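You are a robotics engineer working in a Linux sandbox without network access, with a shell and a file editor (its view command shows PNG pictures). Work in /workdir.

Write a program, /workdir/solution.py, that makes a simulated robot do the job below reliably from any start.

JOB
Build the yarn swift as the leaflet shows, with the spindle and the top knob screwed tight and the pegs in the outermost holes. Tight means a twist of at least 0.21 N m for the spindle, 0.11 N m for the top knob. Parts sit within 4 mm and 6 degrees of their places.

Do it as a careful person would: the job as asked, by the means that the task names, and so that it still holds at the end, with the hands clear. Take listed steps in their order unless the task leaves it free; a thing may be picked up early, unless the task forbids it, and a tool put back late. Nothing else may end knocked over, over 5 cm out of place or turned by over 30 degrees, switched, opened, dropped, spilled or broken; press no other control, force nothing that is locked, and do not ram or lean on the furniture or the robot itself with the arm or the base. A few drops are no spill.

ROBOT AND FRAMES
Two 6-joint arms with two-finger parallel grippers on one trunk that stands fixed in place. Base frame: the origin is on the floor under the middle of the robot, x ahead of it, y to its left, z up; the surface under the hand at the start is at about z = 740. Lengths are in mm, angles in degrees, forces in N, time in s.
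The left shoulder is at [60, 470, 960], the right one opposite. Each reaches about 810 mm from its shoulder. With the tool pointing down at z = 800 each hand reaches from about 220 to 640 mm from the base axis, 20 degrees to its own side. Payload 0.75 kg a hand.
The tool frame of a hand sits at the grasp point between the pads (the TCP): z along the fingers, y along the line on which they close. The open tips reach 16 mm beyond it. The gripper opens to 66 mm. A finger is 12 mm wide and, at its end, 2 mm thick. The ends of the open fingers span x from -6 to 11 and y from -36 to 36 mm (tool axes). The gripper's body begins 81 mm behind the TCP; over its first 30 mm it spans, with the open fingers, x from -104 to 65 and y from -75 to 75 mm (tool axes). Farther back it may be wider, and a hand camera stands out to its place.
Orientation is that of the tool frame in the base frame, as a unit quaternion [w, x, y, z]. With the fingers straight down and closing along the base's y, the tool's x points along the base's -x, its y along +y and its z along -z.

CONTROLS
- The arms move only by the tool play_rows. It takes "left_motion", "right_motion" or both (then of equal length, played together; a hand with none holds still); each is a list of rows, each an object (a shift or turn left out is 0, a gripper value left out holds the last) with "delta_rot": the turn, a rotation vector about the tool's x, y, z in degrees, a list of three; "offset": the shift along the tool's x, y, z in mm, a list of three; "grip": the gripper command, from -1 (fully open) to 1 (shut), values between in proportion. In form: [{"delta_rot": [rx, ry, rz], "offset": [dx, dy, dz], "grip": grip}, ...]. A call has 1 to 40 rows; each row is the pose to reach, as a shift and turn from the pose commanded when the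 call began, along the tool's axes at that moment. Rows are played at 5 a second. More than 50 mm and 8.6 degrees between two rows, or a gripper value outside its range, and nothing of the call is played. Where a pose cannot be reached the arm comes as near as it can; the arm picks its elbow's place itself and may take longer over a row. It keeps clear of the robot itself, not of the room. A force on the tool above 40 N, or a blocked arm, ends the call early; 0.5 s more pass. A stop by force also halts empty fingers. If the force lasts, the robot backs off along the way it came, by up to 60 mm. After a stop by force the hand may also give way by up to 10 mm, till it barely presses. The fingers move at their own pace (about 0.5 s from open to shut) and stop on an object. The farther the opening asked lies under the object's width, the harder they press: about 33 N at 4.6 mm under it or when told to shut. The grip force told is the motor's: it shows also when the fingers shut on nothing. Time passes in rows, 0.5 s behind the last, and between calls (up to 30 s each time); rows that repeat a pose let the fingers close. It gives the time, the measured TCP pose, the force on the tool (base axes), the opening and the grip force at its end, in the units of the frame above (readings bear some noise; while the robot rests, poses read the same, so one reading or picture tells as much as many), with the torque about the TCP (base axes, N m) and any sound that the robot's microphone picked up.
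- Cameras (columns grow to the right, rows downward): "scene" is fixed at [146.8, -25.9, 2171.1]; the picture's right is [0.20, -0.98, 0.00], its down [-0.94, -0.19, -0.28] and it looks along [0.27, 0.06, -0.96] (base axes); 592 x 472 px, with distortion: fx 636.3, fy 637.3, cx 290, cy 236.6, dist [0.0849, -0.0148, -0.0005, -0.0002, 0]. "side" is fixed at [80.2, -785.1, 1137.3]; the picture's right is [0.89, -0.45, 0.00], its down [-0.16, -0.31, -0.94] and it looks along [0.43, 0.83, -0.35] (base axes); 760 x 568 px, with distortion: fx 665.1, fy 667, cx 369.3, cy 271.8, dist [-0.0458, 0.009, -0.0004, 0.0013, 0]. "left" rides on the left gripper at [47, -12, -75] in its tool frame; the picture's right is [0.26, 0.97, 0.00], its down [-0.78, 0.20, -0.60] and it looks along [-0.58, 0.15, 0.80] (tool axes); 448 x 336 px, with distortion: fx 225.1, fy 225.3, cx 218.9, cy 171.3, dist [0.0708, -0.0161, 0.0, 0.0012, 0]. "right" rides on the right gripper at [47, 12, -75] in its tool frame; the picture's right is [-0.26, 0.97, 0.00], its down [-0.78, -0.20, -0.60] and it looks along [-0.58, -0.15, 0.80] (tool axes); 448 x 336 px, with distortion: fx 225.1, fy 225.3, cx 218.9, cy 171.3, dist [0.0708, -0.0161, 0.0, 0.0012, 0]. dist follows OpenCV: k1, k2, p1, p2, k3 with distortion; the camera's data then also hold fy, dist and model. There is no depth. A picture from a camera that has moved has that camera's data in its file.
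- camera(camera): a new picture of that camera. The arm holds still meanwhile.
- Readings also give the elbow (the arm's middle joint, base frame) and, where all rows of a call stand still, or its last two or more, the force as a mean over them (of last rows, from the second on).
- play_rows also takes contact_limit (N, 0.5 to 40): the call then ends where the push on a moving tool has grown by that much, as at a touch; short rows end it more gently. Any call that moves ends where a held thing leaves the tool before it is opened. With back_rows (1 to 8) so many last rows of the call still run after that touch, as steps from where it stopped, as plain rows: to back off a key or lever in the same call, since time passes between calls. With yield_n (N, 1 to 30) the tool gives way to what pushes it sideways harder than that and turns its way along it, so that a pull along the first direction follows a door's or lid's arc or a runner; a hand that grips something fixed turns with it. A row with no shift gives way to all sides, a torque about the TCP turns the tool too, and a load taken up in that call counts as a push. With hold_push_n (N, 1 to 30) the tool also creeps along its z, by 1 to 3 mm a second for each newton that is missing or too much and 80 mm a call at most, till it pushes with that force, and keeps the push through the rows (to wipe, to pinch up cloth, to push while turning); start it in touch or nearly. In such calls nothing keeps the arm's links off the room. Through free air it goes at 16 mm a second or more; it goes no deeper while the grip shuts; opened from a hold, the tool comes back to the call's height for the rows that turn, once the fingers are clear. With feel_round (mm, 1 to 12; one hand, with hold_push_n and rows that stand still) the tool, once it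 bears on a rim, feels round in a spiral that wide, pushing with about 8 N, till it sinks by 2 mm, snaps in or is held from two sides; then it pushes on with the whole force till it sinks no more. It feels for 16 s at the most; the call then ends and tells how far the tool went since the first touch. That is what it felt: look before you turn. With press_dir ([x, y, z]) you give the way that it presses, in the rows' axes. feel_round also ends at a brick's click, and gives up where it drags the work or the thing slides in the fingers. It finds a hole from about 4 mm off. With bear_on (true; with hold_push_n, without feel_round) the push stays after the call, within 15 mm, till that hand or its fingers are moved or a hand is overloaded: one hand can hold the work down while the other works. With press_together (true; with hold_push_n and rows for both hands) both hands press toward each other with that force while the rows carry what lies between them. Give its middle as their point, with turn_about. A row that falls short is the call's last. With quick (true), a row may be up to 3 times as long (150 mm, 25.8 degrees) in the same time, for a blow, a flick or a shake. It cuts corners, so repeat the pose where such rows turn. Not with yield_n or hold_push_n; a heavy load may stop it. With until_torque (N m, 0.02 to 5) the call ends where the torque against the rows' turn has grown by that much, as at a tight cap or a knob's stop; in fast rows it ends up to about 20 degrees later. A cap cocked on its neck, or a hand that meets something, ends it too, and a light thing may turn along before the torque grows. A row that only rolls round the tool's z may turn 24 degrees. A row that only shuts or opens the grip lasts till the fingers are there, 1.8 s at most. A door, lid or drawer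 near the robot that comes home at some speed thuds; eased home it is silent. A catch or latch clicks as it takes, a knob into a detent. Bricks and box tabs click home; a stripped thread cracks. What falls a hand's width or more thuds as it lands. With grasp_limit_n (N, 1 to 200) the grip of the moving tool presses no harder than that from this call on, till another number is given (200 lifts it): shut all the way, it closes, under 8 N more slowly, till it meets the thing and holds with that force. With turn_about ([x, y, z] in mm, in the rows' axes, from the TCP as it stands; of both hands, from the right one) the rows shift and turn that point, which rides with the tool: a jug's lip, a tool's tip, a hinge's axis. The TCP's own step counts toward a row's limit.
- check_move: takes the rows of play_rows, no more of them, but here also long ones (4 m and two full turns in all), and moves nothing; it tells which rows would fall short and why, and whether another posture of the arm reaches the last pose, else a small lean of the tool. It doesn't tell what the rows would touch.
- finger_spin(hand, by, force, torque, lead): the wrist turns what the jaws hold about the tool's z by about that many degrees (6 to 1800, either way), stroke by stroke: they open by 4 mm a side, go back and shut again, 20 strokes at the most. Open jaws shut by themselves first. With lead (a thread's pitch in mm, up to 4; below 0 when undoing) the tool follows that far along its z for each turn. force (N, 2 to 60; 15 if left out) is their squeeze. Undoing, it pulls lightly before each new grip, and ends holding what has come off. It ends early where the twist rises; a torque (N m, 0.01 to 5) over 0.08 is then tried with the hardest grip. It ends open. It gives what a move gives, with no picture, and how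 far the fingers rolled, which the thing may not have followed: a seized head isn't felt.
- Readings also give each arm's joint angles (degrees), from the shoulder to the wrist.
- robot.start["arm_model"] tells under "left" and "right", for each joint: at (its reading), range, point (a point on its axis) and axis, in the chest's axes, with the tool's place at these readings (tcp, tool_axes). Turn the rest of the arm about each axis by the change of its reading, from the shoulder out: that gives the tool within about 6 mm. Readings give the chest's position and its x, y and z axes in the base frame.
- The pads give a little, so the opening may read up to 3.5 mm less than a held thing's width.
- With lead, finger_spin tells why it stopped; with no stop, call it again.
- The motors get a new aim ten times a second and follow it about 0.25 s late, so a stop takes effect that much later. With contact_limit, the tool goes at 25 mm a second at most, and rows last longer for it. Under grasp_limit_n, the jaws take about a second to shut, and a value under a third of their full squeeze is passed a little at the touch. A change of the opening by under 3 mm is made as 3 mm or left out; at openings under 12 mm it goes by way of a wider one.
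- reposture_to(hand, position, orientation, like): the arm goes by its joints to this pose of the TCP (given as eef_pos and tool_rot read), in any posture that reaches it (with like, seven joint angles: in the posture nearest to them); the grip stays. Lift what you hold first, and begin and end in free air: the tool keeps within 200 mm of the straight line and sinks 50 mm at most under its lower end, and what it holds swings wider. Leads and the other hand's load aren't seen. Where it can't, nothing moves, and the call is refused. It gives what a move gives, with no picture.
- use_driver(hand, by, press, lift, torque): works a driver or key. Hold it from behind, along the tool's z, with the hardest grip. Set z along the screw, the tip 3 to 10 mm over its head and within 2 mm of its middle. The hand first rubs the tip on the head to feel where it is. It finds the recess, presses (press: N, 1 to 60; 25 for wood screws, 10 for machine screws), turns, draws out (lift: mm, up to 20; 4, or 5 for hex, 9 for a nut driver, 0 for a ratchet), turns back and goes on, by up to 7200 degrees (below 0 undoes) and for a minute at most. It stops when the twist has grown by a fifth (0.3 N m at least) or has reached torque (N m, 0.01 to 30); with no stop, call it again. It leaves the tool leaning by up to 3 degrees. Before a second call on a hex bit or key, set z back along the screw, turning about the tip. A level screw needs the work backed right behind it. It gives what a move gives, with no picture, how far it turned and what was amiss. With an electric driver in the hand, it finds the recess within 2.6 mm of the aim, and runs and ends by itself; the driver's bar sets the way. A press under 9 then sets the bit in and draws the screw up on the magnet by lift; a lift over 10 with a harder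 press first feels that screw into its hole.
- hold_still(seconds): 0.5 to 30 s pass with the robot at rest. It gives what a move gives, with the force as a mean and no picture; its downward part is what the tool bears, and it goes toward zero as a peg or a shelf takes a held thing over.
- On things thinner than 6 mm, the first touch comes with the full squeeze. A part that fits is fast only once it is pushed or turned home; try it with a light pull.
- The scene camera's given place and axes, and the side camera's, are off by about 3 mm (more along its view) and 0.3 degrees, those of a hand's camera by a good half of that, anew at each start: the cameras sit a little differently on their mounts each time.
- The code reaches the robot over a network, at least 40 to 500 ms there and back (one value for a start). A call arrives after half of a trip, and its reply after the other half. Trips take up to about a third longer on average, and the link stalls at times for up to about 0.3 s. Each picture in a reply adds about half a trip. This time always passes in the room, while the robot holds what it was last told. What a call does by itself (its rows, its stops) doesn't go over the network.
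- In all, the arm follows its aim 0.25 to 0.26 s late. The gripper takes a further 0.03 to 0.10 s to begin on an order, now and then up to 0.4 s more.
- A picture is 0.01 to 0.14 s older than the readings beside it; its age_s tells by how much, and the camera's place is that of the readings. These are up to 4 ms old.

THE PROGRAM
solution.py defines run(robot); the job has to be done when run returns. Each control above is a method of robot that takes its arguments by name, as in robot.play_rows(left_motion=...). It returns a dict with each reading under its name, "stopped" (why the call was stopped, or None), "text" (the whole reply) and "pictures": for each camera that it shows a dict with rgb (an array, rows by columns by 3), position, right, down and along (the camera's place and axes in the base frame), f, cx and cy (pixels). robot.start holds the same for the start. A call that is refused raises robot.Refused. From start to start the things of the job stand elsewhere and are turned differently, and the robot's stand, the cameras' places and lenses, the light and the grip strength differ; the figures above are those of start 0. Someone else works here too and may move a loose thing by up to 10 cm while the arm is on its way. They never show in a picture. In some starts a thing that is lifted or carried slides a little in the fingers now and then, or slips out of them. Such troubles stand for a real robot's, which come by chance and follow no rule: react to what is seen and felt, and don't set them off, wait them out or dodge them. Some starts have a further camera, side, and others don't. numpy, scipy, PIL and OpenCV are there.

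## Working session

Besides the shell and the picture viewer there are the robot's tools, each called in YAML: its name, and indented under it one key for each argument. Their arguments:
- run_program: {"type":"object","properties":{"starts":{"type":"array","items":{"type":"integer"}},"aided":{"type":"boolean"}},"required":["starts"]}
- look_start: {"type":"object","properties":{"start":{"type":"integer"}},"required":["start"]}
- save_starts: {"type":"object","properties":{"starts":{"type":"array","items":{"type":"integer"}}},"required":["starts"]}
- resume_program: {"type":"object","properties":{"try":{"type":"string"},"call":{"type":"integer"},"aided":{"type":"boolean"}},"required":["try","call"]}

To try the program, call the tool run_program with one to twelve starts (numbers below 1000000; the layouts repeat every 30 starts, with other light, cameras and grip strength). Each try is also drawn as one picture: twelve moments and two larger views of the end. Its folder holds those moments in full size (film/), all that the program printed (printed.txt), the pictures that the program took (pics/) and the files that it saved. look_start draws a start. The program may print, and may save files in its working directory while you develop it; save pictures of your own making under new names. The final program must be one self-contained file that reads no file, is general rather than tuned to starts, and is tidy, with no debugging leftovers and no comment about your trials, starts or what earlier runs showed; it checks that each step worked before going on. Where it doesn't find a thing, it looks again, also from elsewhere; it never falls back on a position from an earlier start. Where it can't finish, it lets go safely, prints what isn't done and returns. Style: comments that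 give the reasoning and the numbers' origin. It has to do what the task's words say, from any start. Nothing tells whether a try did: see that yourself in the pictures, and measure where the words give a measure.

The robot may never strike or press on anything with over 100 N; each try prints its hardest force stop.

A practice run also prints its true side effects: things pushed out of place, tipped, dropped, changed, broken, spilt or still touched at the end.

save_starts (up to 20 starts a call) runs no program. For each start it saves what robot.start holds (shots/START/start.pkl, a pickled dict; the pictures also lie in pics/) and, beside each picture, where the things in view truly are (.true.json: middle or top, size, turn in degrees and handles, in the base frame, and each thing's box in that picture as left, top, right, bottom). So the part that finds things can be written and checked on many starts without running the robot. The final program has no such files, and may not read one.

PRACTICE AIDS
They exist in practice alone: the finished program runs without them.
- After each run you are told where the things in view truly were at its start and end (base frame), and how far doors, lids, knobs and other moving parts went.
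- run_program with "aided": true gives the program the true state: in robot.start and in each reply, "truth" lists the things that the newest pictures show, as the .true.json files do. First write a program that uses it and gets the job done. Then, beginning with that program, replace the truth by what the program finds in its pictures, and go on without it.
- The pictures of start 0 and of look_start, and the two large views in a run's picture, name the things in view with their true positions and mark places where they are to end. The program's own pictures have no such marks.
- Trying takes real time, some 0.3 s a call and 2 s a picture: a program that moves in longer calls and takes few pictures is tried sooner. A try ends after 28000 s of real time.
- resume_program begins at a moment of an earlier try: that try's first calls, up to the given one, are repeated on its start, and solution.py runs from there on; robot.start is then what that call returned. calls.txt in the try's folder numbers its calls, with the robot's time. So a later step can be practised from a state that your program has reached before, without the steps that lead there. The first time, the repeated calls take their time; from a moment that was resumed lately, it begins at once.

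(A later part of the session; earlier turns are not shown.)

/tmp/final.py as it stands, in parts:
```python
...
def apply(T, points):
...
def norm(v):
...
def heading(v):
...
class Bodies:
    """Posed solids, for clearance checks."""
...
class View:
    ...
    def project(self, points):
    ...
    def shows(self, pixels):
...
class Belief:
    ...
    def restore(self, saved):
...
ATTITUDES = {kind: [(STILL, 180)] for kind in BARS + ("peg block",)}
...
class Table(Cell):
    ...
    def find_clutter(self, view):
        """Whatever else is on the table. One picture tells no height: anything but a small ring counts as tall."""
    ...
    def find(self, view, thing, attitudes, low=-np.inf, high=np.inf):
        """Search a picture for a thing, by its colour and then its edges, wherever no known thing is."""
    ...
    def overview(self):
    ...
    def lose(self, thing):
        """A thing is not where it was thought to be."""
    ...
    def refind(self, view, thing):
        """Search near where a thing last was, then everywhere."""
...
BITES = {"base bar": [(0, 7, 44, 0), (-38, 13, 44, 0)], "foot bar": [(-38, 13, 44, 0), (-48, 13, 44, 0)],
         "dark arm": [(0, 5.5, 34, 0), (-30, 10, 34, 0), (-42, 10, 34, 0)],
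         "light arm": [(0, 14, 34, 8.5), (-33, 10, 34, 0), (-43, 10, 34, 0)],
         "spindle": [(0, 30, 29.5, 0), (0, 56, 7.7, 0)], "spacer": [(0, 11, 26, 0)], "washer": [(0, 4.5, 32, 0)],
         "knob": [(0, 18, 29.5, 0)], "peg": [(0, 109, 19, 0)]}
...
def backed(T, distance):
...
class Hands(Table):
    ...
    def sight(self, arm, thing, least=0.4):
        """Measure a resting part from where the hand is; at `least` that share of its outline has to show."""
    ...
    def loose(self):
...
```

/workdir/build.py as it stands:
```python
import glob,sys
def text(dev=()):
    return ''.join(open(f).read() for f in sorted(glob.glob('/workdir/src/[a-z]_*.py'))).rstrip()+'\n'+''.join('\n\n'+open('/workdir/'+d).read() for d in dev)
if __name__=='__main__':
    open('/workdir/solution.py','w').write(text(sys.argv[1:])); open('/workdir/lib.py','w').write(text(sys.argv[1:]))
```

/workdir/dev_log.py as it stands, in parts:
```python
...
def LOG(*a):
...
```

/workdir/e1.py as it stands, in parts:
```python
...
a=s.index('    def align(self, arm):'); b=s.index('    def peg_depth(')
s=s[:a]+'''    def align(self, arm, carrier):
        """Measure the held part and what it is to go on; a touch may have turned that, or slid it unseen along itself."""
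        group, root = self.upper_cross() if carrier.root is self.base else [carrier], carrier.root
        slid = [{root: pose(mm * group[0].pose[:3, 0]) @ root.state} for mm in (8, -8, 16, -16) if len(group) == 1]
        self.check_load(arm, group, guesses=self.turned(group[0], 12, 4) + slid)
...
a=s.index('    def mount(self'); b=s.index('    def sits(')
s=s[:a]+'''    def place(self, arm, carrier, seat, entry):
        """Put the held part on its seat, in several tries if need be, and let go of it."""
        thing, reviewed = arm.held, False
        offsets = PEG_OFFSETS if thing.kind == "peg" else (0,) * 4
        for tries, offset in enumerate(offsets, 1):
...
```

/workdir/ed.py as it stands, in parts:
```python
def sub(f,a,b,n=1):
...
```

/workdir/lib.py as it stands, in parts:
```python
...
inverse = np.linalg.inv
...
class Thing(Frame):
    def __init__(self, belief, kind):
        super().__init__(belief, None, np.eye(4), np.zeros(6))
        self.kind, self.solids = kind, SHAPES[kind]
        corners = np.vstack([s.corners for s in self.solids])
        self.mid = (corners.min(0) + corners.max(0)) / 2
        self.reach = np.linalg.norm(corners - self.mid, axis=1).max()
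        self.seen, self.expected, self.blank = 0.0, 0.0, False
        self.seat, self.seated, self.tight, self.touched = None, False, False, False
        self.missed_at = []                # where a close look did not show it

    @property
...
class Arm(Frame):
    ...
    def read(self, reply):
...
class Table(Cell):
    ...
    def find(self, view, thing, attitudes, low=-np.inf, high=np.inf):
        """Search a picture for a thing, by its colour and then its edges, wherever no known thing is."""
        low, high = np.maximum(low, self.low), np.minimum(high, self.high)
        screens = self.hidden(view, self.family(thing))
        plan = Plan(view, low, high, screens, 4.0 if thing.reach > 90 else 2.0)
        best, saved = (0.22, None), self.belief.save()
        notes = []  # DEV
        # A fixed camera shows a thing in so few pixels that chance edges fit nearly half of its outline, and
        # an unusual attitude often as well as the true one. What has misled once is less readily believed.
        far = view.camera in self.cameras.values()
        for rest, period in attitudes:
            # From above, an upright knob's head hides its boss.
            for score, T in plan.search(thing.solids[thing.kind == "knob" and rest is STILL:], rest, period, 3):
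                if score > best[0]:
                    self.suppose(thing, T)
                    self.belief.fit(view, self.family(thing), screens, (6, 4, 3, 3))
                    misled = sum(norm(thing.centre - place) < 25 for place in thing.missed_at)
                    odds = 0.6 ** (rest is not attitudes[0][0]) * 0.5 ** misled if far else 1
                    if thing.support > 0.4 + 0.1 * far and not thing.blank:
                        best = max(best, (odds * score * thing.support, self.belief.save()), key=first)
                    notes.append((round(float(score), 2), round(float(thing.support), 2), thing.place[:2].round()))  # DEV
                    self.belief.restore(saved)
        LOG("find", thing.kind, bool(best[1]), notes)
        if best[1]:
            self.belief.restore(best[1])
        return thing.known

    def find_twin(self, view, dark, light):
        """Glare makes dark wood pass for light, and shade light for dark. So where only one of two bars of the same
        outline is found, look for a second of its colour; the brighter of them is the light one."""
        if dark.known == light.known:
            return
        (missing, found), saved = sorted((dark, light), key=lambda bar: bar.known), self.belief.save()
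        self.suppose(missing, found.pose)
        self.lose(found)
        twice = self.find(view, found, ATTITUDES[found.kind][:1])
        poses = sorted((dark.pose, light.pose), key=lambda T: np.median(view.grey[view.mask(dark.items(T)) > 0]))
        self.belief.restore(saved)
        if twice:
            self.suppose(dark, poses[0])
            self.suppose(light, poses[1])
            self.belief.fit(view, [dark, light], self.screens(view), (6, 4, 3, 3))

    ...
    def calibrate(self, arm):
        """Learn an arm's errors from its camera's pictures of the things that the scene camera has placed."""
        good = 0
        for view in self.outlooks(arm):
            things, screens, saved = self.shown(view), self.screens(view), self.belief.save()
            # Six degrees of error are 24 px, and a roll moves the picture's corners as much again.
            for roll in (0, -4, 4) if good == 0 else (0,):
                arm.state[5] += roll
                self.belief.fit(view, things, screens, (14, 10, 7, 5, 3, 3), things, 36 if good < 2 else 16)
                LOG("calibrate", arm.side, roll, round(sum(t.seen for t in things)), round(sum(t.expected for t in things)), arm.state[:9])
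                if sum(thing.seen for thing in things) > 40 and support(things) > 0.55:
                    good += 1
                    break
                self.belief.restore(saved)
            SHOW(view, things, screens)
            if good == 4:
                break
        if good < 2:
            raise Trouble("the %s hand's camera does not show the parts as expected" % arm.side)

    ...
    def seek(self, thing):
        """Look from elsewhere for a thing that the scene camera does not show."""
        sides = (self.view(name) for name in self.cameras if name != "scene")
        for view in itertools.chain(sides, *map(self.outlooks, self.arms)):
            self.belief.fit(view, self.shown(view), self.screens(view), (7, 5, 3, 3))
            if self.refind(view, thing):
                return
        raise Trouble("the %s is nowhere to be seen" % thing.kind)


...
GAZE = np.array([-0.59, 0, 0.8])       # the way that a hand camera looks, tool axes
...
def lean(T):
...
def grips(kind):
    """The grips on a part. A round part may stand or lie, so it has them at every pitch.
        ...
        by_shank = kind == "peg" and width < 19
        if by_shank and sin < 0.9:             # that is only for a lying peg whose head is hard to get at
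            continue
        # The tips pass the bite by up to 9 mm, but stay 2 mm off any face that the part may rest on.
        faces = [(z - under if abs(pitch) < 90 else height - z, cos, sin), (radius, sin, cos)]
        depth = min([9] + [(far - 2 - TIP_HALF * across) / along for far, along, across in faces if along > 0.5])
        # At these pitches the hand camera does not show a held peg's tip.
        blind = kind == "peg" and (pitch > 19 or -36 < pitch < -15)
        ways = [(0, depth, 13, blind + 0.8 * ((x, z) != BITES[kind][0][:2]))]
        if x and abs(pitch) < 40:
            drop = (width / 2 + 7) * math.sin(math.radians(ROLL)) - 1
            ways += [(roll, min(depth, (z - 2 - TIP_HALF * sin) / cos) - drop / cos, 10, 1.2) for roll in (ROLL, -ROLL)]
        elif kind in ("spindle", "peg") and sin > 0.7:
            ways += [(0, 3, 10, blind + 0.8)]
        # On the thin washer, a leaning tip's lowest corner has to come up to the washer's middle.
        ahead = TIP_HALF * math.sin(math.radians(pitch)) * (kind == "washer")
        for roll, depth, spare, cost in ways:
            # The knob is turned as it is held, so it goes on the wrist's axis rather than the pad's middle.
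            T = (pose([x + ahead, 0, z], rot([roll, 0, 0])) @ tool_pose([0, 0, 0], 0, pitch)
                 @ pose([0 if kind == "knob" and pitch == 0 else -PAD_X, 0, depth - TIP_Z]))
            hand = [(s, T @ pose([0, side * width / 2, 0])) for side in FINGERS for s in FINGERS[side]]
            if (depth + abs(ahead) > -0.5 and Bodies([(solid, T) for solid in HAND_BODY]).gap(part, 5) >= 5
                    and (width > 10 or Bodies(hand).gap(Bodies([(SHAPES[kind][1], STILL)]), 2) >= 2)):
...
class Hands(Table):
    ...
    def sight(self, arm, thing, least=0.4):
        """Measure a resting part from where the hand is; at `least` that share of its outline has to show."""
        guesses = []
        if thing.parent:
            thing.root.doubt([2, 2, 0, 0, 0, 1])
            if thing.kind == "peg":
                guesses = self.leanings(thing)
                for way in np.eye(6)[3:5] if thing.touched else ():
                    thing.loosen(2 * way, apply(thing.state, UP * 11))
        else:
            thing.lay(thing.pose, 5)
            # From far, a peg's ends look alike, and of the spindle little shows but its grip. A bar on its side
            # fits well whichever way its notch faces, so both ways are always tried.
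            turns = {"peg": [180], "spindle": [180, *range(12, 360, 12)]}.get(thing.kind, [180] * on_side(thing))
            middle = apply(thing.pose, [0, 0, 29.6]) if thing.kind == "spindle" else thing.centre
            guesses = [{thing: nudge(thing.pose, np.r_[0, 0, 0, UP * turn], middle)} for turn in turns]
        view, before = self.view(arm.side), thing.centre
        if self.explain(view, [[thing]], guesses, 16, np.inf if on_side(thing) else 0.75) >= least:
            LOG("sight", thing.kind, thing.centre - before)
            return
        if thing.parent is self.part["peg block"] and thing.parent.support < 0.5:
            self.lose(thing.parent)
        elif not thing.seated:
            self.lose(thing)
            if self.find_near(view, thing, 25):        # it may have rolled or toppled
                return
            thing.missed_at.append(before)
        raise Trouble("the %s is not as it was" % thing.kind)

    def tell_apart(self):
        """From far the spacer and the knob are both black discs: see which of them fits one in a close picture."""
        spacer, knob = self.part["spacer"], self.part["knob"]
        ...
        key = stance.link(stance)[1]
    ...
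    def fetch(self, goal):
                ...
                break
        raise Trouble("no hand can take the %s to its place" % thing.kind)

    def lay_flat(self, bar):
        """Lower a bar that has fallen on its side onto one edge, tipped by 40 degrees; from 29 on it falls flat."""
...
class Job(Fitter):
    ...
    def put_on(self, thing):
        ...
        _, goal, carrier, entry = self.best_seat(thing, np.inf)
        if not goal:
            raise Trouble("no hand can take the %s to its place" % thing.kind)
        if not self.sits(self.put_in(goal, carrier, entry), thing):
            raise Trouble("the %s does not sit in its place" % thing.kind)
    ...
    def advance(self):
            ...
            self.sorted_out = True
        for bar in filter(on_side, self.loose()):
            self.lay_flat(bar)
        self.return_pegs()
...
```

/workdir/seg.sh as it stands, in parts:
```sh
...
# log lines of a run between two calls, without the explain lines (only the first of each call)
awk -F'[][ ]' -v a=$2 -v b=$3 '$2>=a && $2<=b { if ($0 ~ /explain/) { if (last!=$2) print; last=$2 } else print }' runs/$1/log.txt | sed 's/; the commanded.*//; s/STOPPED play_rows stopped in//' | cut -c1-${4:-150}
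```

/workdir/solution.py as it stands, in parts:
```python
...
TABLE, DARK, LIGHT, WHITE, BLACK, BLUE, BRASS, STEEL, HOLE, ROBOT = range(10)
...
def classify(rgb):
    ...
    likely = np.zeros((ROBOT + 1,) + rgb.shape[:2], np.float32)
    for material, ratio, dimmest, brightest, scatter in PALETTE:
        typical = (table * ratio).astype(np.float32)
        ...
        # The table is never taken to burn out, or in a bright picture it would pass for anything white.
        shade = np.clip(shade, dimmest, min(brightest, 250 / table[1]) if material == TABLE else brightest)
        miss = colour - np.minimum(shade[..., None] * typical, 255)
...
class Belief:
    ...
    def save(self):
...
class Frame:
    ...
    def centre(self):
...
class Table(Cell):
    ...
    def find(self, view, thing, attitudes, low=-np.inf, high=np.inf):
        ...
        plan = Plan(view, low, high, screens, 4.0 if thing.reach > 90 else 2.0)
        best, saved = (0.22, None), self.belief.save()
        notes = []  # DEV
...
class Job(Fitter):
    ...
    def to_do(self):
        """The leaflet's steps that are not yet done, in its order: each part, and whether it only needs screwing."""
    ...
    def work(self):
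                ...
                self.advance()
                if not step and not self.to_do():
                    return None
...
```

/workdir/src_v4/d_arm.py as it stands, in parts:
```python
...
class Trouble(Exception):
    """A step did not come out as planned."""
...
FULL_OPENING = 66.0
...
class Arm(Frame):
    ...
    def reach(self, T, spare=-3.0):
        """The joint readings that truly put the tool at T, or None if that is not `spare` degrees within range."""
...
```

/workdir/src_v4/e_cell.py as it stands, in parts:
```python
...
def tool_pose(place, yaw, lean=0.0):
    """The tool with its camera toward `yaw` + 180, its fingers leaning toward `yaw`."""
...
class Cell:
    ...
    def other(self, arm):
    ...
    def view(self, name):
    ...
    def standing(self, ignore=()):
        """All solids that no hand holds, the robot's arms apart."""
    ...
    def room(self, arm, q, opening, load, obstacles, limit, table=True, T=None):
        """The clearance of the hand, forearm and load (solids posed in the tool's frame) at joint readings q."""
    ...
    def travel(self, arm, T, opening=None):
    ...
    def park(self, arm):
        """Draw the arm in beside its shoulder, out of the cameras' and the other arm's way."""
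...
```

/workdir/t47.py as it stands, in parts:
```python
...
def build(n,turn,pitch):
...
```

View /workdir/v/m.png

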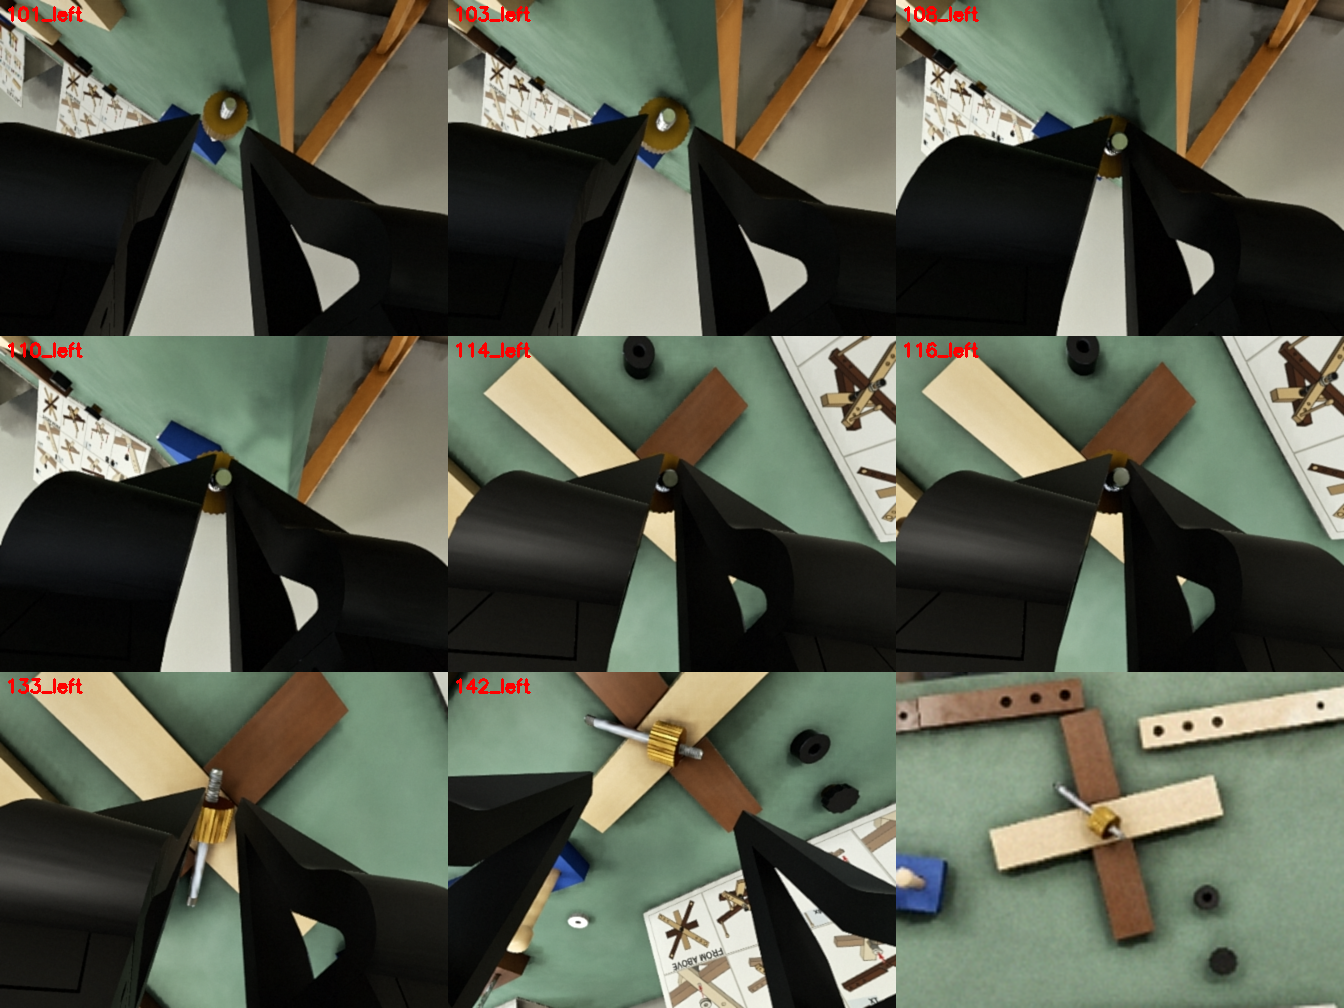

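```bash
cd /workdir; python3 - <<'E'
import glob,re
n=0
for f in sorted(glob.glob('runs/0[3-9]*_start*/log.txt')):
    L=open(f).read().split('\n')
    for i,l in enumerate(L):
        if 'fetch spindle' in l and "('" in l and not (i+1<len(L) and 'shift' in L[i+1]):
            out=[]
            for m in L[i+1:]:
                if 'fetch' in m: break
                if 'RETRY' in m: out.append('R:'+('seen' if 'seen' in m else 'caught'))
                if 'TROUBLE' in m: out.append('T:'+m.split('TROUBLE')[1][9:50]); break
                if 'seated' in m: out.append('seated'); break
            n+=1
            if '(7.7' in l: print(f[5:17],re.sub(r'(\d\.\d)\d+',r'\1',l.split('spindle')[1]),out)
        if 'shift spindle' in l and '(7.7' in l: print(f[5:17],'shift',l[-70:])
print(n)
E
export OMP_NUM_THREADS=1; python3 - <<'E'
from lib import *
for g in grips('spindle'):
    held=inverse(g.tool)
    if g.width<10: print(round(lean(g.tool)),g.cost,round(math.degrees(math.acos(abs(held[:3,2]@GAZE)))),end=' | ')
print()
for g in grips('spindle'):
    held=inverse(g.tool)
    if g.width>10: print(round(lean(g.tool)),g.cost,round(math.degrees(math.acos(abs(held[:3,2]@GAZE)))),end=' | ')
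E
sed -n '/    def save/,/^class Frame/p' src/c_world.py; sed -n '/    def travel/,/    def expect_free/p;/    def park/,$p' src/e_cell.py; sed -n '/^def tool_pose/,/^def grip_for/p' src/e_cell.py
```

```text
031_start0/l shift ] shift spindle left 37.83 (7.7, 17.7, 0.8, False) [675.  282.  754.9]
031_start13/  6.6 ('left', 44.4, (7.7, 17.7, 0.8, False)) ['seated']
032_start13/  8.3 ('left', 44.4, (7.7, 17.7, 0.8, False)) ['seated']
033_start43/  8.3 ('left', 44.4, (7.7, 17.7, 0.8, False)) ['seated']
034_start61/  8.6 ('left', 54.9, (7.7, 17.7, 0.8, False)) ['R:caught', 'seated']
034_start62/ shift ] shift spindle left 26.73 (7.7, 17.7, 0.8, False) [596.5 124.1 754.9]
034_start76/  7.9 ('left', 49.8, (7.7, 17.7, 0.8, False)) ['seated']
034_start82/  7.6 ('left', 49.5, (7.7, 17.7, 0.8, False)) ['seated']
036_start110  7.4 ('left', 46.5, (7.7, 17.7, 0.8, False)) ['seated']
036_start112  7.6 ('left', 46.2, (7.7, 17.7, 0.8, False)) ['seated']
036_start113  8.0 ('left', 39.7, (7.7, 17.7, 0.8, False)) ['seated']
040_start133  8.2 ('left', 43.7, (7.7, 17.7, 0.8, False)) ['seated']
040_start140  7.2 ('left', 44.7, (7.7, 17.7, 0.8, False)) ['R:caught', 'seated']
052_start234  7.4 ('left', 46.4, (7.7, 17.7, 0.8, False)) ['seated']
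057_start323  7.3 ('left', 55.8, (7.7, 20.7, 0.8, False)) ['R:seen', 'R:seen', 'T:the spindle or its place is not seen as e']
057_start323  7.6 ('left', 49.7, (7.7, 17.7, 0.8, False)) ['T:the spindle lies otherwise than was plann']
80
90 0.8 54 | 90 0.8 54 | 78 0.8 42 | 78 0.8 42 | 66 0.8 30 | 66 0.8 30 | 56 0.8 21 | 56 0.8 21 | 52 0.8 17 | 52 0.8 17 | 45 0.8 11 | 45 0.8 11 | 38 0.8 6 | 34 0.8 7 | 24 0.8 14 | 12 0.8 25 | 0 0.8 37 | 12 0.8 49 | 24 0.8 61 | 34 0.8 71 | 38 0.8 75 | 45 0.8 81 | 45 0.8 81 | 52 0.8 88 | 52 0.8 88 | 56 0.8 88 | 56 0.8 88 | 66 0.8 78 | 66 0.8 78 | 78 0.8 66 | 78 0.8 66 | 90 0.8 54 | 90 0.8 54 | 102 0.8 42 | 
180 0.0 37 | 168 0.0 49 | 156 0.0 61 | 146 0.0 71 | 142 0.0 75 | 135 0.0 81 | 135 0.8 81 | 128 0.0 88 | 128 0.8 88 | 124 0.0 88 | 124 0.8 88 | 114 0.0 78 | 114 0.8 78 | 102 0.0 66 | 102 0.8 66 | 90 0.0 54 | 90 0.8 54 | 78 0.0 42 | 78 0.8 42 | 66 0.0 30 | 66 0.8 30 | 56 0.0 21 | 56 0.8 21 | 52 0.0 17 | 52 0.8 17 | 45 0.0 11 | 45 0.8 11 | 38 0.0 6 | 34 0.0 7 | 24 0.0 14 | 12 0.0 25 | 0 0.0 37 | 12 0.0 49 | 24 0.0 61 | 34 0.0 71 | 38 0.0 75 | 45 0.0 81 | 45 0.8 81 | 52 0.0 88 | 52 0.8 88 | 56 0.0 88 | 56 0.8 88 | 66 0.0 78 | 66 0.8 78 | 78 0.0 66 | 78 0.8 66 | 90 0.0 54 | 90 0.8 54 | 102 0.0 42 | 102 0.8 42 | 114 0.0 30 | 114 0.8 30 | 124 0.0 21 | 124 0.8 21 | 128 0.0 17 | 128 0.8 17 | 135 0.0 11 | 135 0.8 11 | 142 0.0 6 | 146 0.0 7 | 156 0.0 14 | 168 0.0 25 |     def save(self):
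        return self.cov.copy(), [(frame, frame.parent, frame.state.copy(), frame.known) for frame in self.frames]

    def restore(self, saved):
        self.cov = saved[0].copy()
        for frame, parent, state, known in saved[1]:
            frame.parent, frame.state, frame.known = parent, state.copy(), known


class Frame:
    def travel(self, arm, T, opening=None):
        goal = arm.reach(T)
        if goal is None:
            raise Trouble("a pose is out of the %s hand's reach" % arm.side)
        path = self.route(arm, goal, opening or arm.opening)
        arm.parked = False
        self.expect_free(self.follow(arm, path, grip_for(opening) if opening else None))

    def expect_free(self, reply):
    def park(self, arm):
        """Draw the arm in beside its shoulder, out of the cameras' and the other arm's way."""
        if not arm.parked:
            outward = np.sign(arm.shoulder[1])
            aim = tool_pose(arm.shoulder + [210, outward * 170, 110], outward * 39)
            # A held bar is turned so that it does not point at the shoulder.
            self.travel(arm, aim @ spin(90 if arm.held and arm.held.kind in BARS else 0))
            arm.parked = True


def tool_pose(place, yaw, lean=0.0):
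    """The tool with its camera toward `yaw` + 180, its fingers leaning toward `yaw`."""
    return pose(place, rot(UP * yaw) @ rot([0, 180 - lean, 0]))


def grip_for(opening):
```

```bash
cd /workdir; export OMP_NUM_THREADS=1 OPENBLAS_NUM_THREADS=1; python3 - <<'E'
from ed import sub
sub('c','''        self.missed_at = []                # where a close look did not show it
''','''        self.confirmed = False             # a further picture, from a hand, has shown it where it was found
        self.missed_at = []                # where a close look did not show it
''')
sub('f','''            self.belief.restore(best[1])
        return thing.known
''','''            self.belief.restore(best[1])
            thing.confirmed = False
        return thing.known
''')
sub('f','''        twice = self.find(view, found, ATTITUDES[found.kind][:1])
''','''        # Any wooden block that is cut off by the picture's edge would pass for a bar.
        twice = (self.find(view, found, ATTITUDES[found.kind][:1])
                 and view.shows(view.project(apply(found.pose, [[-found.reach, 0, 0], [found.reach, 0, 0]]))).all())
''')
sub('f','''                    good += 1
                    break
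''','''                    good += 1
                    for thing in things:
                        thing.confirmed |= thing.expected > 8 and thing.support > 0.6
                    break
''')
sub('f','''            if self.refind(view, thing):
                return
''','''            if self.refind(view, thing):
                return self.find_clutter(self.overview())      # till now it has counted as clutter
''')
sub('h','''            LOG("sight", thing.kind, thing.centre - before)
''','''            LOG("sight", thing.kind, thing.centre - before)
            thing.confirmed = True
''')
sub('h','''    def tell_apart(self):
''','''    def confirm(self, thing):
        """From far, a ring or a leaflet's figure may pass for a part. Look at it from a hand, if one gets over it."""
        obstacles, place = Bodies(self.standing()), thing.centre
        for lean, arm in itertools.product((0, 15, -15, 30, 45), sorted(self.arms, key=lambda a: norm(place - a.shoulder))):
            # What is really there may be as tall as any clutter, so the hand stays 220 mm above it.
            aim = backed(tool_pose(place, heading(place - arm.shoulder), lean), 220 / math.cos(math.radians(lean)))
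            q = arm.reach(aim, 2)
            if q is not None and self.room(arm, q, FULL_OPENING, [], obstacles, 20) >= 20:
                LOG("confirm", thing.kind, place, arm.side, lean)
                self.park(self.other(arm))
                self.travel(arm, aim, FULL_OPENING)
                self.sight(arm, thing, 0.6)
                return True
        return False

    def give_up_on(self, thing):
        """No plan works for a part. If that is because something else was taken for it, it is sought anew."""
        if not thing.parent and not thing.confirmed and not self.confirm(thing):
            thing.missed_at.append(thing.centre)
            self.lose(thing)
        raise Trouble("no hand can take the %s to its place" % thing.kind)

    def tell_apart(self):
''')
sub('h','''                break
        raise Trouble("no hand can take the %s to its place" % thing.kind)
''','''                break
        return self.give_up_on(thing)
''')
sub('j','''        if not goal:
            raise Trouble("no hand can take the %s to its place" % thing.kind)
''','''        if not goal:
            self.give_up_on(thing)
''')
sub('j','''        for bar in filter(on_side, self.loose()):
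''','''        for thing in self.loose() if not self.base.seated else ():     # the choice of the site rests on all of them
            if not thing.confirmed and len(thing.missed_at) < 3:
                self.confirm(thing)
        for bar in filter(on_side, self.loose()):
''')
sub('g','''        ways = [(0, depth, 13, blind + 0.8 * ((x, z) != BITES[kind][0][:2]))]
''','''        # Held by its rod, the spindle pivots at a touch, and the fingers hide most of it.
        price = blind + 3 * (width < 10)
        ways = [(0, depth, 13, price + 0.8 * ((x, z) != BITES[kind][0][:2]))]
''')
sub('g','''            ways += [(0, 3, 10, blind + 0.8)]
''','''            ways += [(0, 3, 10, price + 0.8)]
''')
E
sed -n '/    def room/,/    def route/p' src/e_cell.py; sed -n '/    def reach/,/^$/p' src/d_arm.py; python3 build.py dev_log.py; python3 final.py /tmp/f.py; cat mcsum.py | head -20; (time python3 mc.py 0 30 new) > mc_a.txt 2>&1; cut -c1-75 mc_a.txt | grep -v " ok "; grep -o "spindle:[a-z0-9*]*\( >([0-9,-]*) spindle:[a-z0-9*]*\)*" mc_a.txt | sed 's/spindle://g' | tr '\n' ';'
```

```text
    def room(self, arm, q, opening, load, obstacles, limit, table=True, T=None):
        """The clearance of the hand, forearm and load (solids posed in the tool's frame) at joint readings q."""
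        T = arm.truth(q)[0] if T is None else T
        moving = Bodies(arm.hand_items(T, opening) + arm.link_items(q)[1:] + [(s, T @ at) for s, at in load])
        return moving.gap(obstacles, min(limit, moving.low[:, 2].min() - TABLE_Z) if table else limit)

    def route(self, arm, goal, opening):
    def reach(self, T, spare=-3.0):
        """The joint readings that truly put the tool at T, or None if that is not `spare` degrees within range."""
        aim = T
        for _ in range(2):
            q = self.solve(aim)
            if q is None:
                return None
            aim = aim @ inverse(self.truth(q - self.state[:6])[0]) @ T
        q = self.solve(aim)
        if q is None:
            return None
        q = q - self.state[:6]
        return q if ((q > JOINT_LOW + spare) & (q < JOINT_HIGH - spare)).all() else None

unknown set()
unused {'run'}
unused attrs set()
2609 lines; long: []
import sys,re,collections
L=[l.rstrip() for l in open(sys.argv[1]) if re.match(r'\d+ (ok|FAIL|trouble|CRASH)',l)]
print(collections.Counter(l.split()[1] for l in L))
for l in sorted(L,key=lambda l:(l.split()[1],int(l.split()[0])%30)):
    w=l.split()
    if w[1]=='CRASH': print(w[0],'CRASH',end='; ')
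    elif w[1]!='ok' and (w[1]=='FAIL' or len(sys.argv)>2):
        t=collections.Counter(re.sub(r' (can take|to its place)|the |hand ','',x).strip() for x in re.findall(r'\[(.*?)\]',l))
        print(w[0],'L%d'%(int(w[0])%30),w[1],w[2][-3:],re.findall(r'(?:MOVED|DROPPED)\S* ?\S*\)',l),'; '.join('%s x%d'%x for x in t.items())[:170])

real	8m46.526s
user	16m37.960s
sys	0m0.636s
l43*;l40* >(670,388) l12 >(651,425) l45;l39*;l49*;l52;l44;l0 >(450,408) l52;l43*;l46;l0 >(515,413) l51;l37;l11 >(625,296) l44;l52;l43*;l0 >(438,184) l52;l39*;l0;l52;l0 >(483,244) l45;l51;l38;l46*;l11;l52;l46*;l50*;l52;l0 >(374,298) l52;l51;l12;l52;l0;l44;l45;
```

```bash
cd /workdir; export OMP_NUM_THREADS=1 OPENBLAS_NUM_THREADS=1; python3 - <<'E'
import build
t=build.text(['dev_log.py'])
a="min(brightest, 250 / table[1]) if material == TABLE else brightest"; assert a in t
t=t.replace(a,"brightest")
a="best, saved = (0.22, None), self.belief.save()"; assert a in t
t=t.replace(a,"best, saved = (0.18 if thing.kind == 'spindle' else 0.22, None), self.belief.save()")
a="                if not step and not self.to_do():"; assert a in t
t=t.replace(a,"                if self.base.seated:\n                    LOG('END', [(t.kind, t.centre[:2].round().tolist(), t.confirmed) for t in self.loose()])\n                    return Trouble('this is a partial test')\n"+a)
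open('solution.py','w').write(t)
E
```

```text
(no output)
```

run_program:
  starts: [314,317,319]

```text
start 314: the program ran to its end; ended at 160 s after 59 calls; force stops 0; side effects: none; picture: runs/058_start314/film.png
truly, at the start (base frame, mm): swift base bar middle [447.0, 10.0, 752.0], turned 81.0 degrees; swift foot bar middle [362.0, 363.0, 752.0], turned 93.0 degrees; spacer middle [544.0, 177.0, 750.0], turned -22.0 degrees; thick washer middle [368.0, -287.0, 744.0], turned 44.0 degrees; swift arm middle [271.0, -216.0, 749.0], turned -88.0 degrees; swift arm middle [270.0, 250.0, 749.0], turned -97.0 degrees; thick washer middle [532.0, -76.0, 744.0], turned 16.0 degrees; yarn peg middle [550.0, -234.0, 807.0], turned -120.0 degrees; yarn peg middle [526.0, -275.0, 807.0], turned -120.0 degrees; yarn peg middle [502.0, -317.0, 807.0], turned -120.0 degrees; yarn peg middle [478.0, -358.0, 807.0], turned -120.0 degrees; spindle middle [454.0, 194.0, 755.0], turned -7.0 degrees; top knob middle [555.0, 340.0, 752.0], turned -82.0 degrees; peg block middle [514.0, -296.0, 755.0], turned -120.0 degrees; steel rod middle [536.0, -528.0, 836.0], turned -90.0 degrees; cork brake ring middle [328.0, -520.0, 744.0], turned -90.0 degrees
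truly, at the end (base frame, mm): swift base bar middle [420.0, 59.0, 752.0], turned -150.0 degrees; swift foot bar middle [362.0, 363.0, 752.0], turned 93.0 degrees; spacer middle [544.0, 177.0, 750.0], turned -22.0 degrees; thick washer middle [368.0, -287.0, 744.0], turned 44.0 degrees; swift arm middle [271.0, -216.0, 749.0], turned -88.0 degrees; swift arm middle [270.0, 250.0, 749.0], turned -97.0 degrees; thick washer middle [532.0, -76.0, 744.0], turned 16.0 degrees; yarn peg middle [550.0, -234.0, 807.0], turned -120.0 degrees; yarn peg middle [526.0, -275.0, 807.0], turned -120.0 degrees; yarn peg middle [502.0, -317.0, 807.0], turned -120.0 degrees; yarn peg middle [478.0, -358.0, 807.0], turned -120.0 degrees; spindle middle [454.0, 194.0, 755.0], turned -7.0 degrees; top knob middle [555.0, 340.0, 752.0], turned -82.0 degrees; cork brake ring middle [328.0, -680.0, 744.0], turned -90.0 degrees; cork brake ring middle [358.0, -600.0, 744.0], turned -90.0 degrees; yarn guide post middle [458.0, -690.0, 808.0], turned -90.0 degrees
Stopped because this is a partial test. Not done: fit the foot bar, fit the spindle, fit the spacer, fit the washer, fit the dark arm, fit the light arm, fit the washer, fit the knob, fit the peg, fit the peg, fit the peg, fit the peg.

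start 317: the program ran to its end; ended at 169 s after 64 calls; force stops 0; side effects: none; picture: runs/058_start317/film.png
truly, at the start (base frame, mm): swift base bar middle [362.0, 187.0, 752.0], turned 48.0 degrees; swift foot bar middle [298.0, 471.0, 752.0], turned -78.0 degrees; spacer middle [601.0, 361.0, 750.0], turned 60.0 degrees; thick washer middle [415.0, -111.0, 744.0], turned -70.0 degrees; swift arm middle [567.0, -85.0, 749.0], turned -89.0 degrees; swift arm middle [215.0, 315.0, 749.0], turned -91.0 degrees; thick washer middle [587.0, 540.0, 744.0], turned 54.0 degrees; yarn peg middle [268.0, -81.0, 807.0], turned -105.0 degrees; yarn peg middle [255.0, -128.0, 807.0], turned -105.0 degrees; yarn peg middle [242.0, -174.0, 807.0], turned -105.0 degrees; yarn peg middle [230.0, -220.0, 807.0], turned -105.0 degrees; spindle middle [541.0, 232.0, 755.0], turned -68.0 degrees; top knob middle [449.0, 335.0, 752.0], turned 37.0 degrees; peg block middle [249.0, -151.0, 755.0], turned -105.0 degrees; spindle block middle [418.0, 540.0, 754.0], turned -90.0 degrees; steel rod middle [486.0, -378.0, 836.0], turned -90.0 degrees
truly, at the end (base frame, mm): swift base bar middle [416.0, 112.0, 752.0], turned -150.0 degrees; swift foot bar middle [298.0, 471.0, 752.0], turned -78.0 degrees; spacer middle [601.0, 361.0, 750.0], turned 60.0 degrees; thick washer middle [415.0, -111.0, 744.0], turned -70.0 degrees; swift arm middle [567.0, -85.0, 749.0], turned -89.0 degrees; swift arm middle [215.0, 315.0, 749.0], turned -91.0 degrees; thick washer middle [587.0, 540.0, 744.0], turned 54.0 degrees; yarn peg middle [268.0, -81.0, 807.0], turned -105.0 degrees; yarn peg middle [255.0, -128.0, 807.0], turned -105.0 degrees; yarn peg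 middle [242.0, -174.0, 807.0], turned -105.0 degrees; yarn peg middle [230.0, -220.0, 807.0], turned -105.0 degrees; spindle middle [541.0, 232.0, 755.0], turned -68.0 degrees; top knob middle [449.0, 335.0, 752.0], turned 37.0 degrees; yarn guide post middle [408.0, -540.0, 808.0], turned -90.0 degrees; cork brake ring middle [278.0, -530.0, 744.0], turned -90.0 degrees; lazy kate base middle [401.0, -750.0, 761.0], turned -90.0 degrees
Stopped because this is a partial test. Not done: fit the foot bar, fit the spindle, fit the spacer, fit the washer, fit the dark arm, fit the light arm, fit the washer, fit the knob, fit the peg, fit the peg, fit the peg, fit the peg.

start 319: the program ran to its end; ended at 166 s after 63 calls; force stops 0; side effects: none; picture: runs/058_start319/film.png
truly, at the start (base frame, mm): swift base bar middle [531.0, -159.0, 752.0], turned -168.0 degrees; swift foot bar middle [351.0, 60.0, 752.0], turned 90.0 degrees; spacer middle [604.0, 319.0, 750.0], turned 8.0 degrees; thick washer middle [708.0, -255.0, 744.0], turned -89.0 degrees; swift arm middle [266.0, -265.0, 749.0], turned 96.0 degrees; swift arm middle [262.0, 204.0, 749.0], turned 82.0 degrees; thick washer middle [535.0, 29.0, 744.0], turned 12.0 degrees; yarn peg middle [424.0, -261.0, 807.0], turned -69.0 degrees; yarn peg middle [441.0, -306.0, 807.0], turned -69.0 degrees; yarn peg middle [459.0, -350.0, 807.0], turned -69.0 degrees; yarn peg middle [476.0, -395.0, 807.0], turned -69.0 degrees; spindle middle [509.0, 265.0, 755.0], turned -101.0 degrees; top knob middle [569.0, 181.0, 752.0], turned 23.0 degrees; peg block middle [450.0, -328.0, 755.0], turned -69.0 degrees; steel rod middle [536.0, -528.0, 836.0], turned -90.0 degrees; cork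 brake ring middle [328.0, -520.0, 744.0], turned -90.0 degrees
truly, at the end (base frame, mm): swift base bar middle [438.0, 111.0, 752.0], turned -90.0 degrees; swift foot bar middle [351.0, 60.0, 752.0], turned 90.0 degrees; spacer middle [604.0, 319.0, 750.0], turned 8.0 degrees; thick washer middle [708.0, -255.0, 744.0], turned -89.0 degrees; swift arm middle [266.0, -265.0, 749.0], turned 96.0 degrees; swift arm middle [262.0, 204.0, 749.0], turned 82.0 degrees; thick washer middle [535.0, 29.0, 744.0], turned 12.0 degrees; yarn peg middle [424.0, -261.0, 807.0], turned -69.0 degrees; yarn peg middle [441.0, -306.0, 807.0], turned -69.0 degrees; yarn peg middle [459.0, -350.0, 807.0], turned -69.0 degrees; yarn peg middle [476.0, -395.0, 807.0], turned -69.0 degrees; spindle middle [509.0, 265.0, 755.0], turned -101.0 degrees; top knob middle [569.0, 181.0, 752.0], turned 23.0 degrees; cork brake ring middle [328.0, -680.0, 744.0], turned -90.0 degrees; cork brake ring middle [358.0, -600.0, 744.0], turned -90.0 degrees; yarn guide post middle [458.0, -690.0, 808.0], turned -90.0 degrees
Stopped because this is a partial test. Not done: fit the foot bar, fit the spindle, fit the spacer, fit the washer, fit the dark arm, fit the light arm, fit the washer, fit the knob, fit the peg, fit the peg, fit the peg, fit the peg.
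```

```bash
cd /workdir; for s in 314 317 319; do echo == $s; grep -v -E "calibrate|lower|in hand|clasp|shut|review \[\]|nudged \[\] blank \[\]|find (peg|spindle) block|find (dark|light) arm|find (knob|spacer)" runs/058_start$s/log.txt | sed 's/array//g' | awk '/fetch base/{skip=1} /END|Traceback/{skip=0} !skip' | cut -c1-330 | head -30; done
```

```text
== 314
[3 9] find foot bar True [(0.55, 0.92, ([365., 361.]))]
[3 9] find base bar True [(0.95, 0.97, ([452.,   8.]))]
[3 9] find spindle True [(0.48, 0.91, ([405., 200.]))]
[3 9] find washer True [(0.45, 0.67, ([538., -78.])), (0.43, 0.58, ([ 685., -878.])), (0.4, 0.61, ([ 374., -290.]))]
[3 9] find washer True [(0.43, 0.65, ([ 685., -878.])), (0.4, 0.61, ([ 374., -290.])), (0.38, 0.52, ([ 845., -708.]))]
[22 76] review [('washer', 2, 3)]
[24 81] explain [('spacer', 14, 43, '')]
[24 81] explain [('knob', 42, 43, '')]
[24 81] confirm washer [ 684.33 -877.35  744.01] right 30
[27 90] explain [('washer', 1, 23, '')]
[27 90] find washer False [(0.3, 0.21, ([ 681., -853.])), (0.27, 0.06, ([ 683., -903.]))]
[27 90] TROUBLE base bar the washer is not as it was 
[32 98] nudged [('spacer', ([ 3.4 , -0.75,  0.  ]))] blank []
[32 98] find washer False [(0.43, 0.58, ([ 684., -876.])), (0.33, 0.29, ([ 786., -824.])), (0.25, 0.47, ([ 682., -842.]))]
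[32 98] find washer True [(0.43, 0.61, ([ 684., -878.])), (0.41, 0.62, ([ 374., -288.])), (0.38, 0.52, ([ 844., -708.]))]
[32 98] confirm washer [ 373.96 -287.71  744.01] right 0
[34 103] explain [('washer', 21, 24, '')]
[34 103] sight washer [0.11 0.91 0.  ]
[34 103] SAVED basebar_34 after call 34
[34 103] site 1.27 [425.  60. 740.] 30.0
[58 153] END [('light arm', [275.0, 250.0], np.True_), ('dark arm', [277.0, -216.0], np.True_), ('foot bar', [366.0, 363.0], np.True_), ('spindle', [459.0, 194.0], np.True_), ('washer', [538.0, -76.0], np.True_), ('washer', [374.0, -287.0], True), ('spacer', [550.0, 178.0], np.True_), ('knob', [560.0, 340.0], np.True_)]
[59 160] cpu 19.61
== 317
[3 8] find foot bar True [(0.6, 0.9, ([298., 466.]))]
[3 8] find base bar True [(0.91, 0.99, ([362., 181.]))]
[3 8] find spindle True [(0.35, 0.63, ([ 250., -518.])), (0.35, 0.56, ([ 476., -532.])), (0.34, 0.47, ([ 300., -548.]))]
[3 8] find washer True [(0.65, 0.7, ([586., 534.])), (0.52, 0.7, ([ 415., -117.])), (0.51, 0.27, ([ 627., -151.]))]
[3 8] find washer True [(0.52, 0.7, ([ 415., -117.])), (0.51, 0.27, ([ 627., -151.])), (0.37, 0.35, ([ 705., -166.]))]
[22 65] review [('spindle', 8, 14)]
[24 69] explain [('spacer', 11, 40, '')]
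[24 69] explain [('knob', 41, 41, '')]
[24 69] confirm spindle [ 295.45 -544.42  754.91] right 0
[27 75] explain [('spindle', 12, 33, '')]
[27 75] explain [('spindle', 12, 27, '')]
[27 75] explain [('spindle', 11, 34, '')]
[27 75] explain [('spindle', 10, 33, '')]
[27 75] explain [('spindle', 11, 35, '')]
[27 75] explain [('spindle', 11, 35, '')]
[27 75] explain [('spindle', 2, 33, '')]
[27 75] explain [('spindle', 3, 35, '')]
[27 75] explain [('spindle', 11, 39, '')]
[27 75] explain [('spindle', 2, 37, '')]
[27 75] explain [('spindle', 1, 31, '')]
[27 75] explain [('spindle', 10, 31, '')]
[27 75] explain [('spindle', 12, 30, '')]
[27 75] explain [('spindle', 13, 29, '')]
[27 75] explain [('spindle', 12, 28, '')]
[27 75] explain [('spindle', 13, 28, '')]
[27 75] explain [('spindle', 12, 27, '')]
[27 75] explain [('spindle', 12, 28, '')]
[27 75] explain [('spindle', 12, 28, '')]
[27 75] explain [('spindle', 10, 29, '')]
[27 75] explain [('spindle', 12, 30, '')]
== 319
[3 9] find foot bar False [(0.37, 0.58, ([346.,  56.])), (0.26, 0.27, ([346., 118.])), (0.25, 0.27, ([347., -10.]))]
[3 9] find base bar True [(0.95, 0.87, ([ 528., -162.]))]
[3 9] find base bar True [(0.54, 0.83, ([ 525., -622.]))]
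[3 9] find spindle True [(0.49, 0.89, ([515., 314.]))]
[3 9] find washer True [(0.54, 0.87, ([ 705., -257.])), (0.49, 0.98, ([531.,  26.]))]
[3 9] find washer True [(0.54, 0.87, ([ 705., -257.]))]
[22 71] find foot bar False []
[22 71] find foot bar False [(0.36, 0.57, ([349.,  58.])), (0.25, 0.29, ([349.,  -6.])), (0.24, 0.26, ([348., 122.])), (0.57, 0.34, ([ 194., -385.])), (0.55, 0.34, ([ 196., -452.])), (0.54, 0.37, ([ 196., -525.]))]
[23 71] find foot bar False [(0.33, 0.16, ([ 193., -129.])), (0.28, 0.12, ([ 217., -213.])), (0.28, 0.09, ([193., -57.]))]
[23 71] find foot bar True [(0.86, 0.95, ([349.,  59.]))]
[26 83] explain [('spacer', 38, 43, '')]
[26 83] confirm foot bar [349.05  58.99 752.01] left 0
[28 87] explain [('foot bar', 73, 74, '')]
[28 87] sight foot bar [ 0.2  -0.51  0.  ]
[28 87] SAVED basebar_28 after call 28
[28 87] site 0.92 [435. 110. 740.] 90.0
[62 160] END [('light arm', [260.0, 203.0], np.True_), ('dark arm', [264.0, -266.0], np.True_), ('foot bar', [349.0, 59.0], True), ('spindle', [506.0, 264.0], np.True_), ('washer', [533.0, 28.0], np.True_), ('washer', [706.0, -256.0], np.True_), ('spacer', [601.0, 317.0], np.True_), ('knob', [566.0, 181.0], np.True_)]
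[63 166] cpu 24.41
```

```bash
cd /workdir; grep -E "find spindle |TROUBLE|confirm|END|sight spindle" runs/058_start317/log.txt | sed 's/array//g;s/np.True_/T/g' | cut -c1-260; sed -n '/^SHAPES/,/^HAND_BODY\|^FINGERS/p' src/*.py | head -40; sed -n '/    def standing/,/    def room/p;/    def screens/,/    def play/p' src/e_cell.py
```

```text
[3 8] find spindle block True [(0.93, 1.0, ([419., 534.]))]
[3 8] find spindle True [(0.35, 0.63, ([ 250., -518.])), (0.35, 0.56, ([ 476., -532.])), (0.34, 0.47, ([ 300., -548.]))]
[24 69] confirm spindle [ 295.45 -544.42  754.91] right 0
[27 75] find spindle False [(0.4, 0.05, ([ 299., -513.])), (0.39, 0.37, ([ 278., -556.])), (0.36, 0.36, ([ 260., -514.]))]
[27 75] TROUBLE base bar the spindle is not as it was 
[31 80] find spindle False [(0.46, 0.35, ([ 473., -412.])), (0.41, 0.33, ([ 470., -442.])), (0.39, 0.4, ([ 461., -472.]))]
[31 80] find spindle False [(0.35, 0.47, ([ 250., -515.])), (0.34, 0.45, ([ 289., -507.])), (0.34, 0.31, ([ 472., -422.]))]
[32 80] find spindle True [(0.42, 0.59, ([ 320., -414.])), (0.37, 0.64, ([ 288., -346.])), (0.33, 0.41, ([ 295., -369.]))]
[33 80] confirm spindle [ 292.97 -368.43  754.82] right 0
[35 89] find spindle False [(0.42, 0.34, ([ 293., -390.])), (0.4, 0.32, ([ 289., -357.])), (0.36, 0.38, ([ 263., -395.]))]
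[35 89] TROUBLE base bar the spindle is not as it was 
[39 98] find spindle False [(0.47, 0.42, ([ 473., -412.])), (0.47, 0.53, ([ 272., -503.])), (0.41, 0.35, ([ 469., -443.]))]
[39 98] find spindle True [(0.35, 0.55, ([ 267., -504.])), (0.34, 0.56, ([ 333., -465.])), (0.34, 0.57, ([ 296., -515.]))]
[39 98] confirm spindle [ 284.8  -443.31  754.91] right 0
[41 105] find spindle False [(0.44, 0.31, ([ 302., -355.])), (0.42, 0.08, ([ 248., -393.])), (0.4, 0.1, ([ 316., -428.]))]
[41 105] TROUBLE base bar the spindle is not as it was 
[45 112] find spindle False [(0.42, 0.43, ([ 472., -412.])), (0.36, 0.35, ([ 469., -441.])), (0.36, 0.63, ([ 250., -517.]))]
[45 112] find spindle True [(0.36, 0.46, ([ 251., -516.])), (0.35, 0.55, ([ 333., -465.])), (0.34, 0.56, ([ 476., -530.]))]
[63 163] END [('light arm', [214.0, 312.0], T), ('dark arm', [567.0, -89.0], T), ('foot bar', [298.0, 468.0], T), ('spindle', [465.0, -477.0], False), ('washer', [587.0, 537.0], T), ('washer', [415.0, -115.0], T), ('spacer', [602.0, 358.0], T), ('knob', [449.0
SHAPES = {
    "base bar": lap_bar(250, 44, 24, DARK, True),
    "foot bar": lap_bar(250, 44, 24, LIGHT, False),
    "dark arm": lap_bar(400, 34, 18, DARK, True, PEG_HOLES),
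    "light arm": lap_bar(400, 34, 18, LIGHT, False, PEG_HOLES),
    "spindle": [lathe([(5.5, 0), (7.7, 3), (7.7, 18.6)], STEEL), cylinder(29.8, 18.6, 40.6, BRASS),
                lathe([(7.7, 40.6), (7.7, 103), (5, 106)], STEEL)],
    "spacer": [cylinder(26, 0, 20, BLACK), hole(10, 20)],
    "washer": [cylinder(32, 0, 8, WHITE), hole(10, 8)],
    "knob": [cylinder(16, 0, 12, BRASS), cylinder(29.2, 12, 24, BLACK)],
    "peg": [cylinder(12, 0, 96, LIGHT), lathe([(12, 96), (19, 103.5), (19, 115), (14, 118)], LIGHT)],
    "peg block": [box((-95, 95), (-28, 28), (0, 30), BLUE)] + [hole(13.5, 30, x) for x in BLOCK_PEGS],
    "spindle block": [box((-35, 35), (-35, 35), (0, 28), BLUE), hole(10, 28)],
}
SHAPES["knob"][1].ripple = SHAPES["spindle"][1].ripple = 0.5       # their grips are fluted
BARS = ("base bar", "foot bar", "dark arm", "light arm")
TABLE_Z = 740.0
ROD_TOP = 111                        # of the screwed-in spindle, over the table
# The section (x, z) of a leaflet on its stand, with 12 mm to spare; it leans back from its lower edge.
LEAFLET = ((-12, 0), (205, 0), (205, 277), (182, 277))


def finger_shape(side):
    """One finger, its pad in the plane y = 0, as triangulated in the hand camera's pictures."""
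    blade = ([(x, side * y, 16) for x in (-1.4, 8.3) for y in (0, 2.2)]
             + [(x, side * y, -42) for x in (-20, 20.3) for y in (5.2, 26)])
    knuckle = [(22 + 9.2 * math.cos(a), side * y, -55 + 9.2 * math.sin(a))
               for a in np.radians(np.arange(0, 360, 45)) for y in (5.5, 23)]
    root = [(x, side * y, z) for x, z in ((-21, -42), (20, -42), (-28, -81), (20, -81)) for y in (5.5, 26)]
    return [Solid(blade, ROBOT), Solid(knuckle, ROBOT, False), Solid(root, ROBOT, False)]


FINGERS = {side: finger_shape(side) for side in (-1, 1)}
    def screens(self, view):
        """What can hide a part in a picture."""
        items = DECK_ITEMS + self.leaflets
        for arm in self.arms:
            items += arm.finger_items(arm.tool.pose, arm.opening) if view.camera is arm.camera else arm.items()
        return items

    def play(self, arm, commands, grip=None, **options):
    def standing(self, ignore=()):
        """All solids that no hand holds, the robot's arms apart."""
        things = [thing for thing in self.known() if thing not in ignore and all(thing is not a.held for a in self.arms)]
        return DECK_ITEMS + self.leaflets + self.clutter + [item for thing in things for item in thing.items()]

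    def room(self, arm, q, opening, load, obstacles, limit, table=True, T=None):
```

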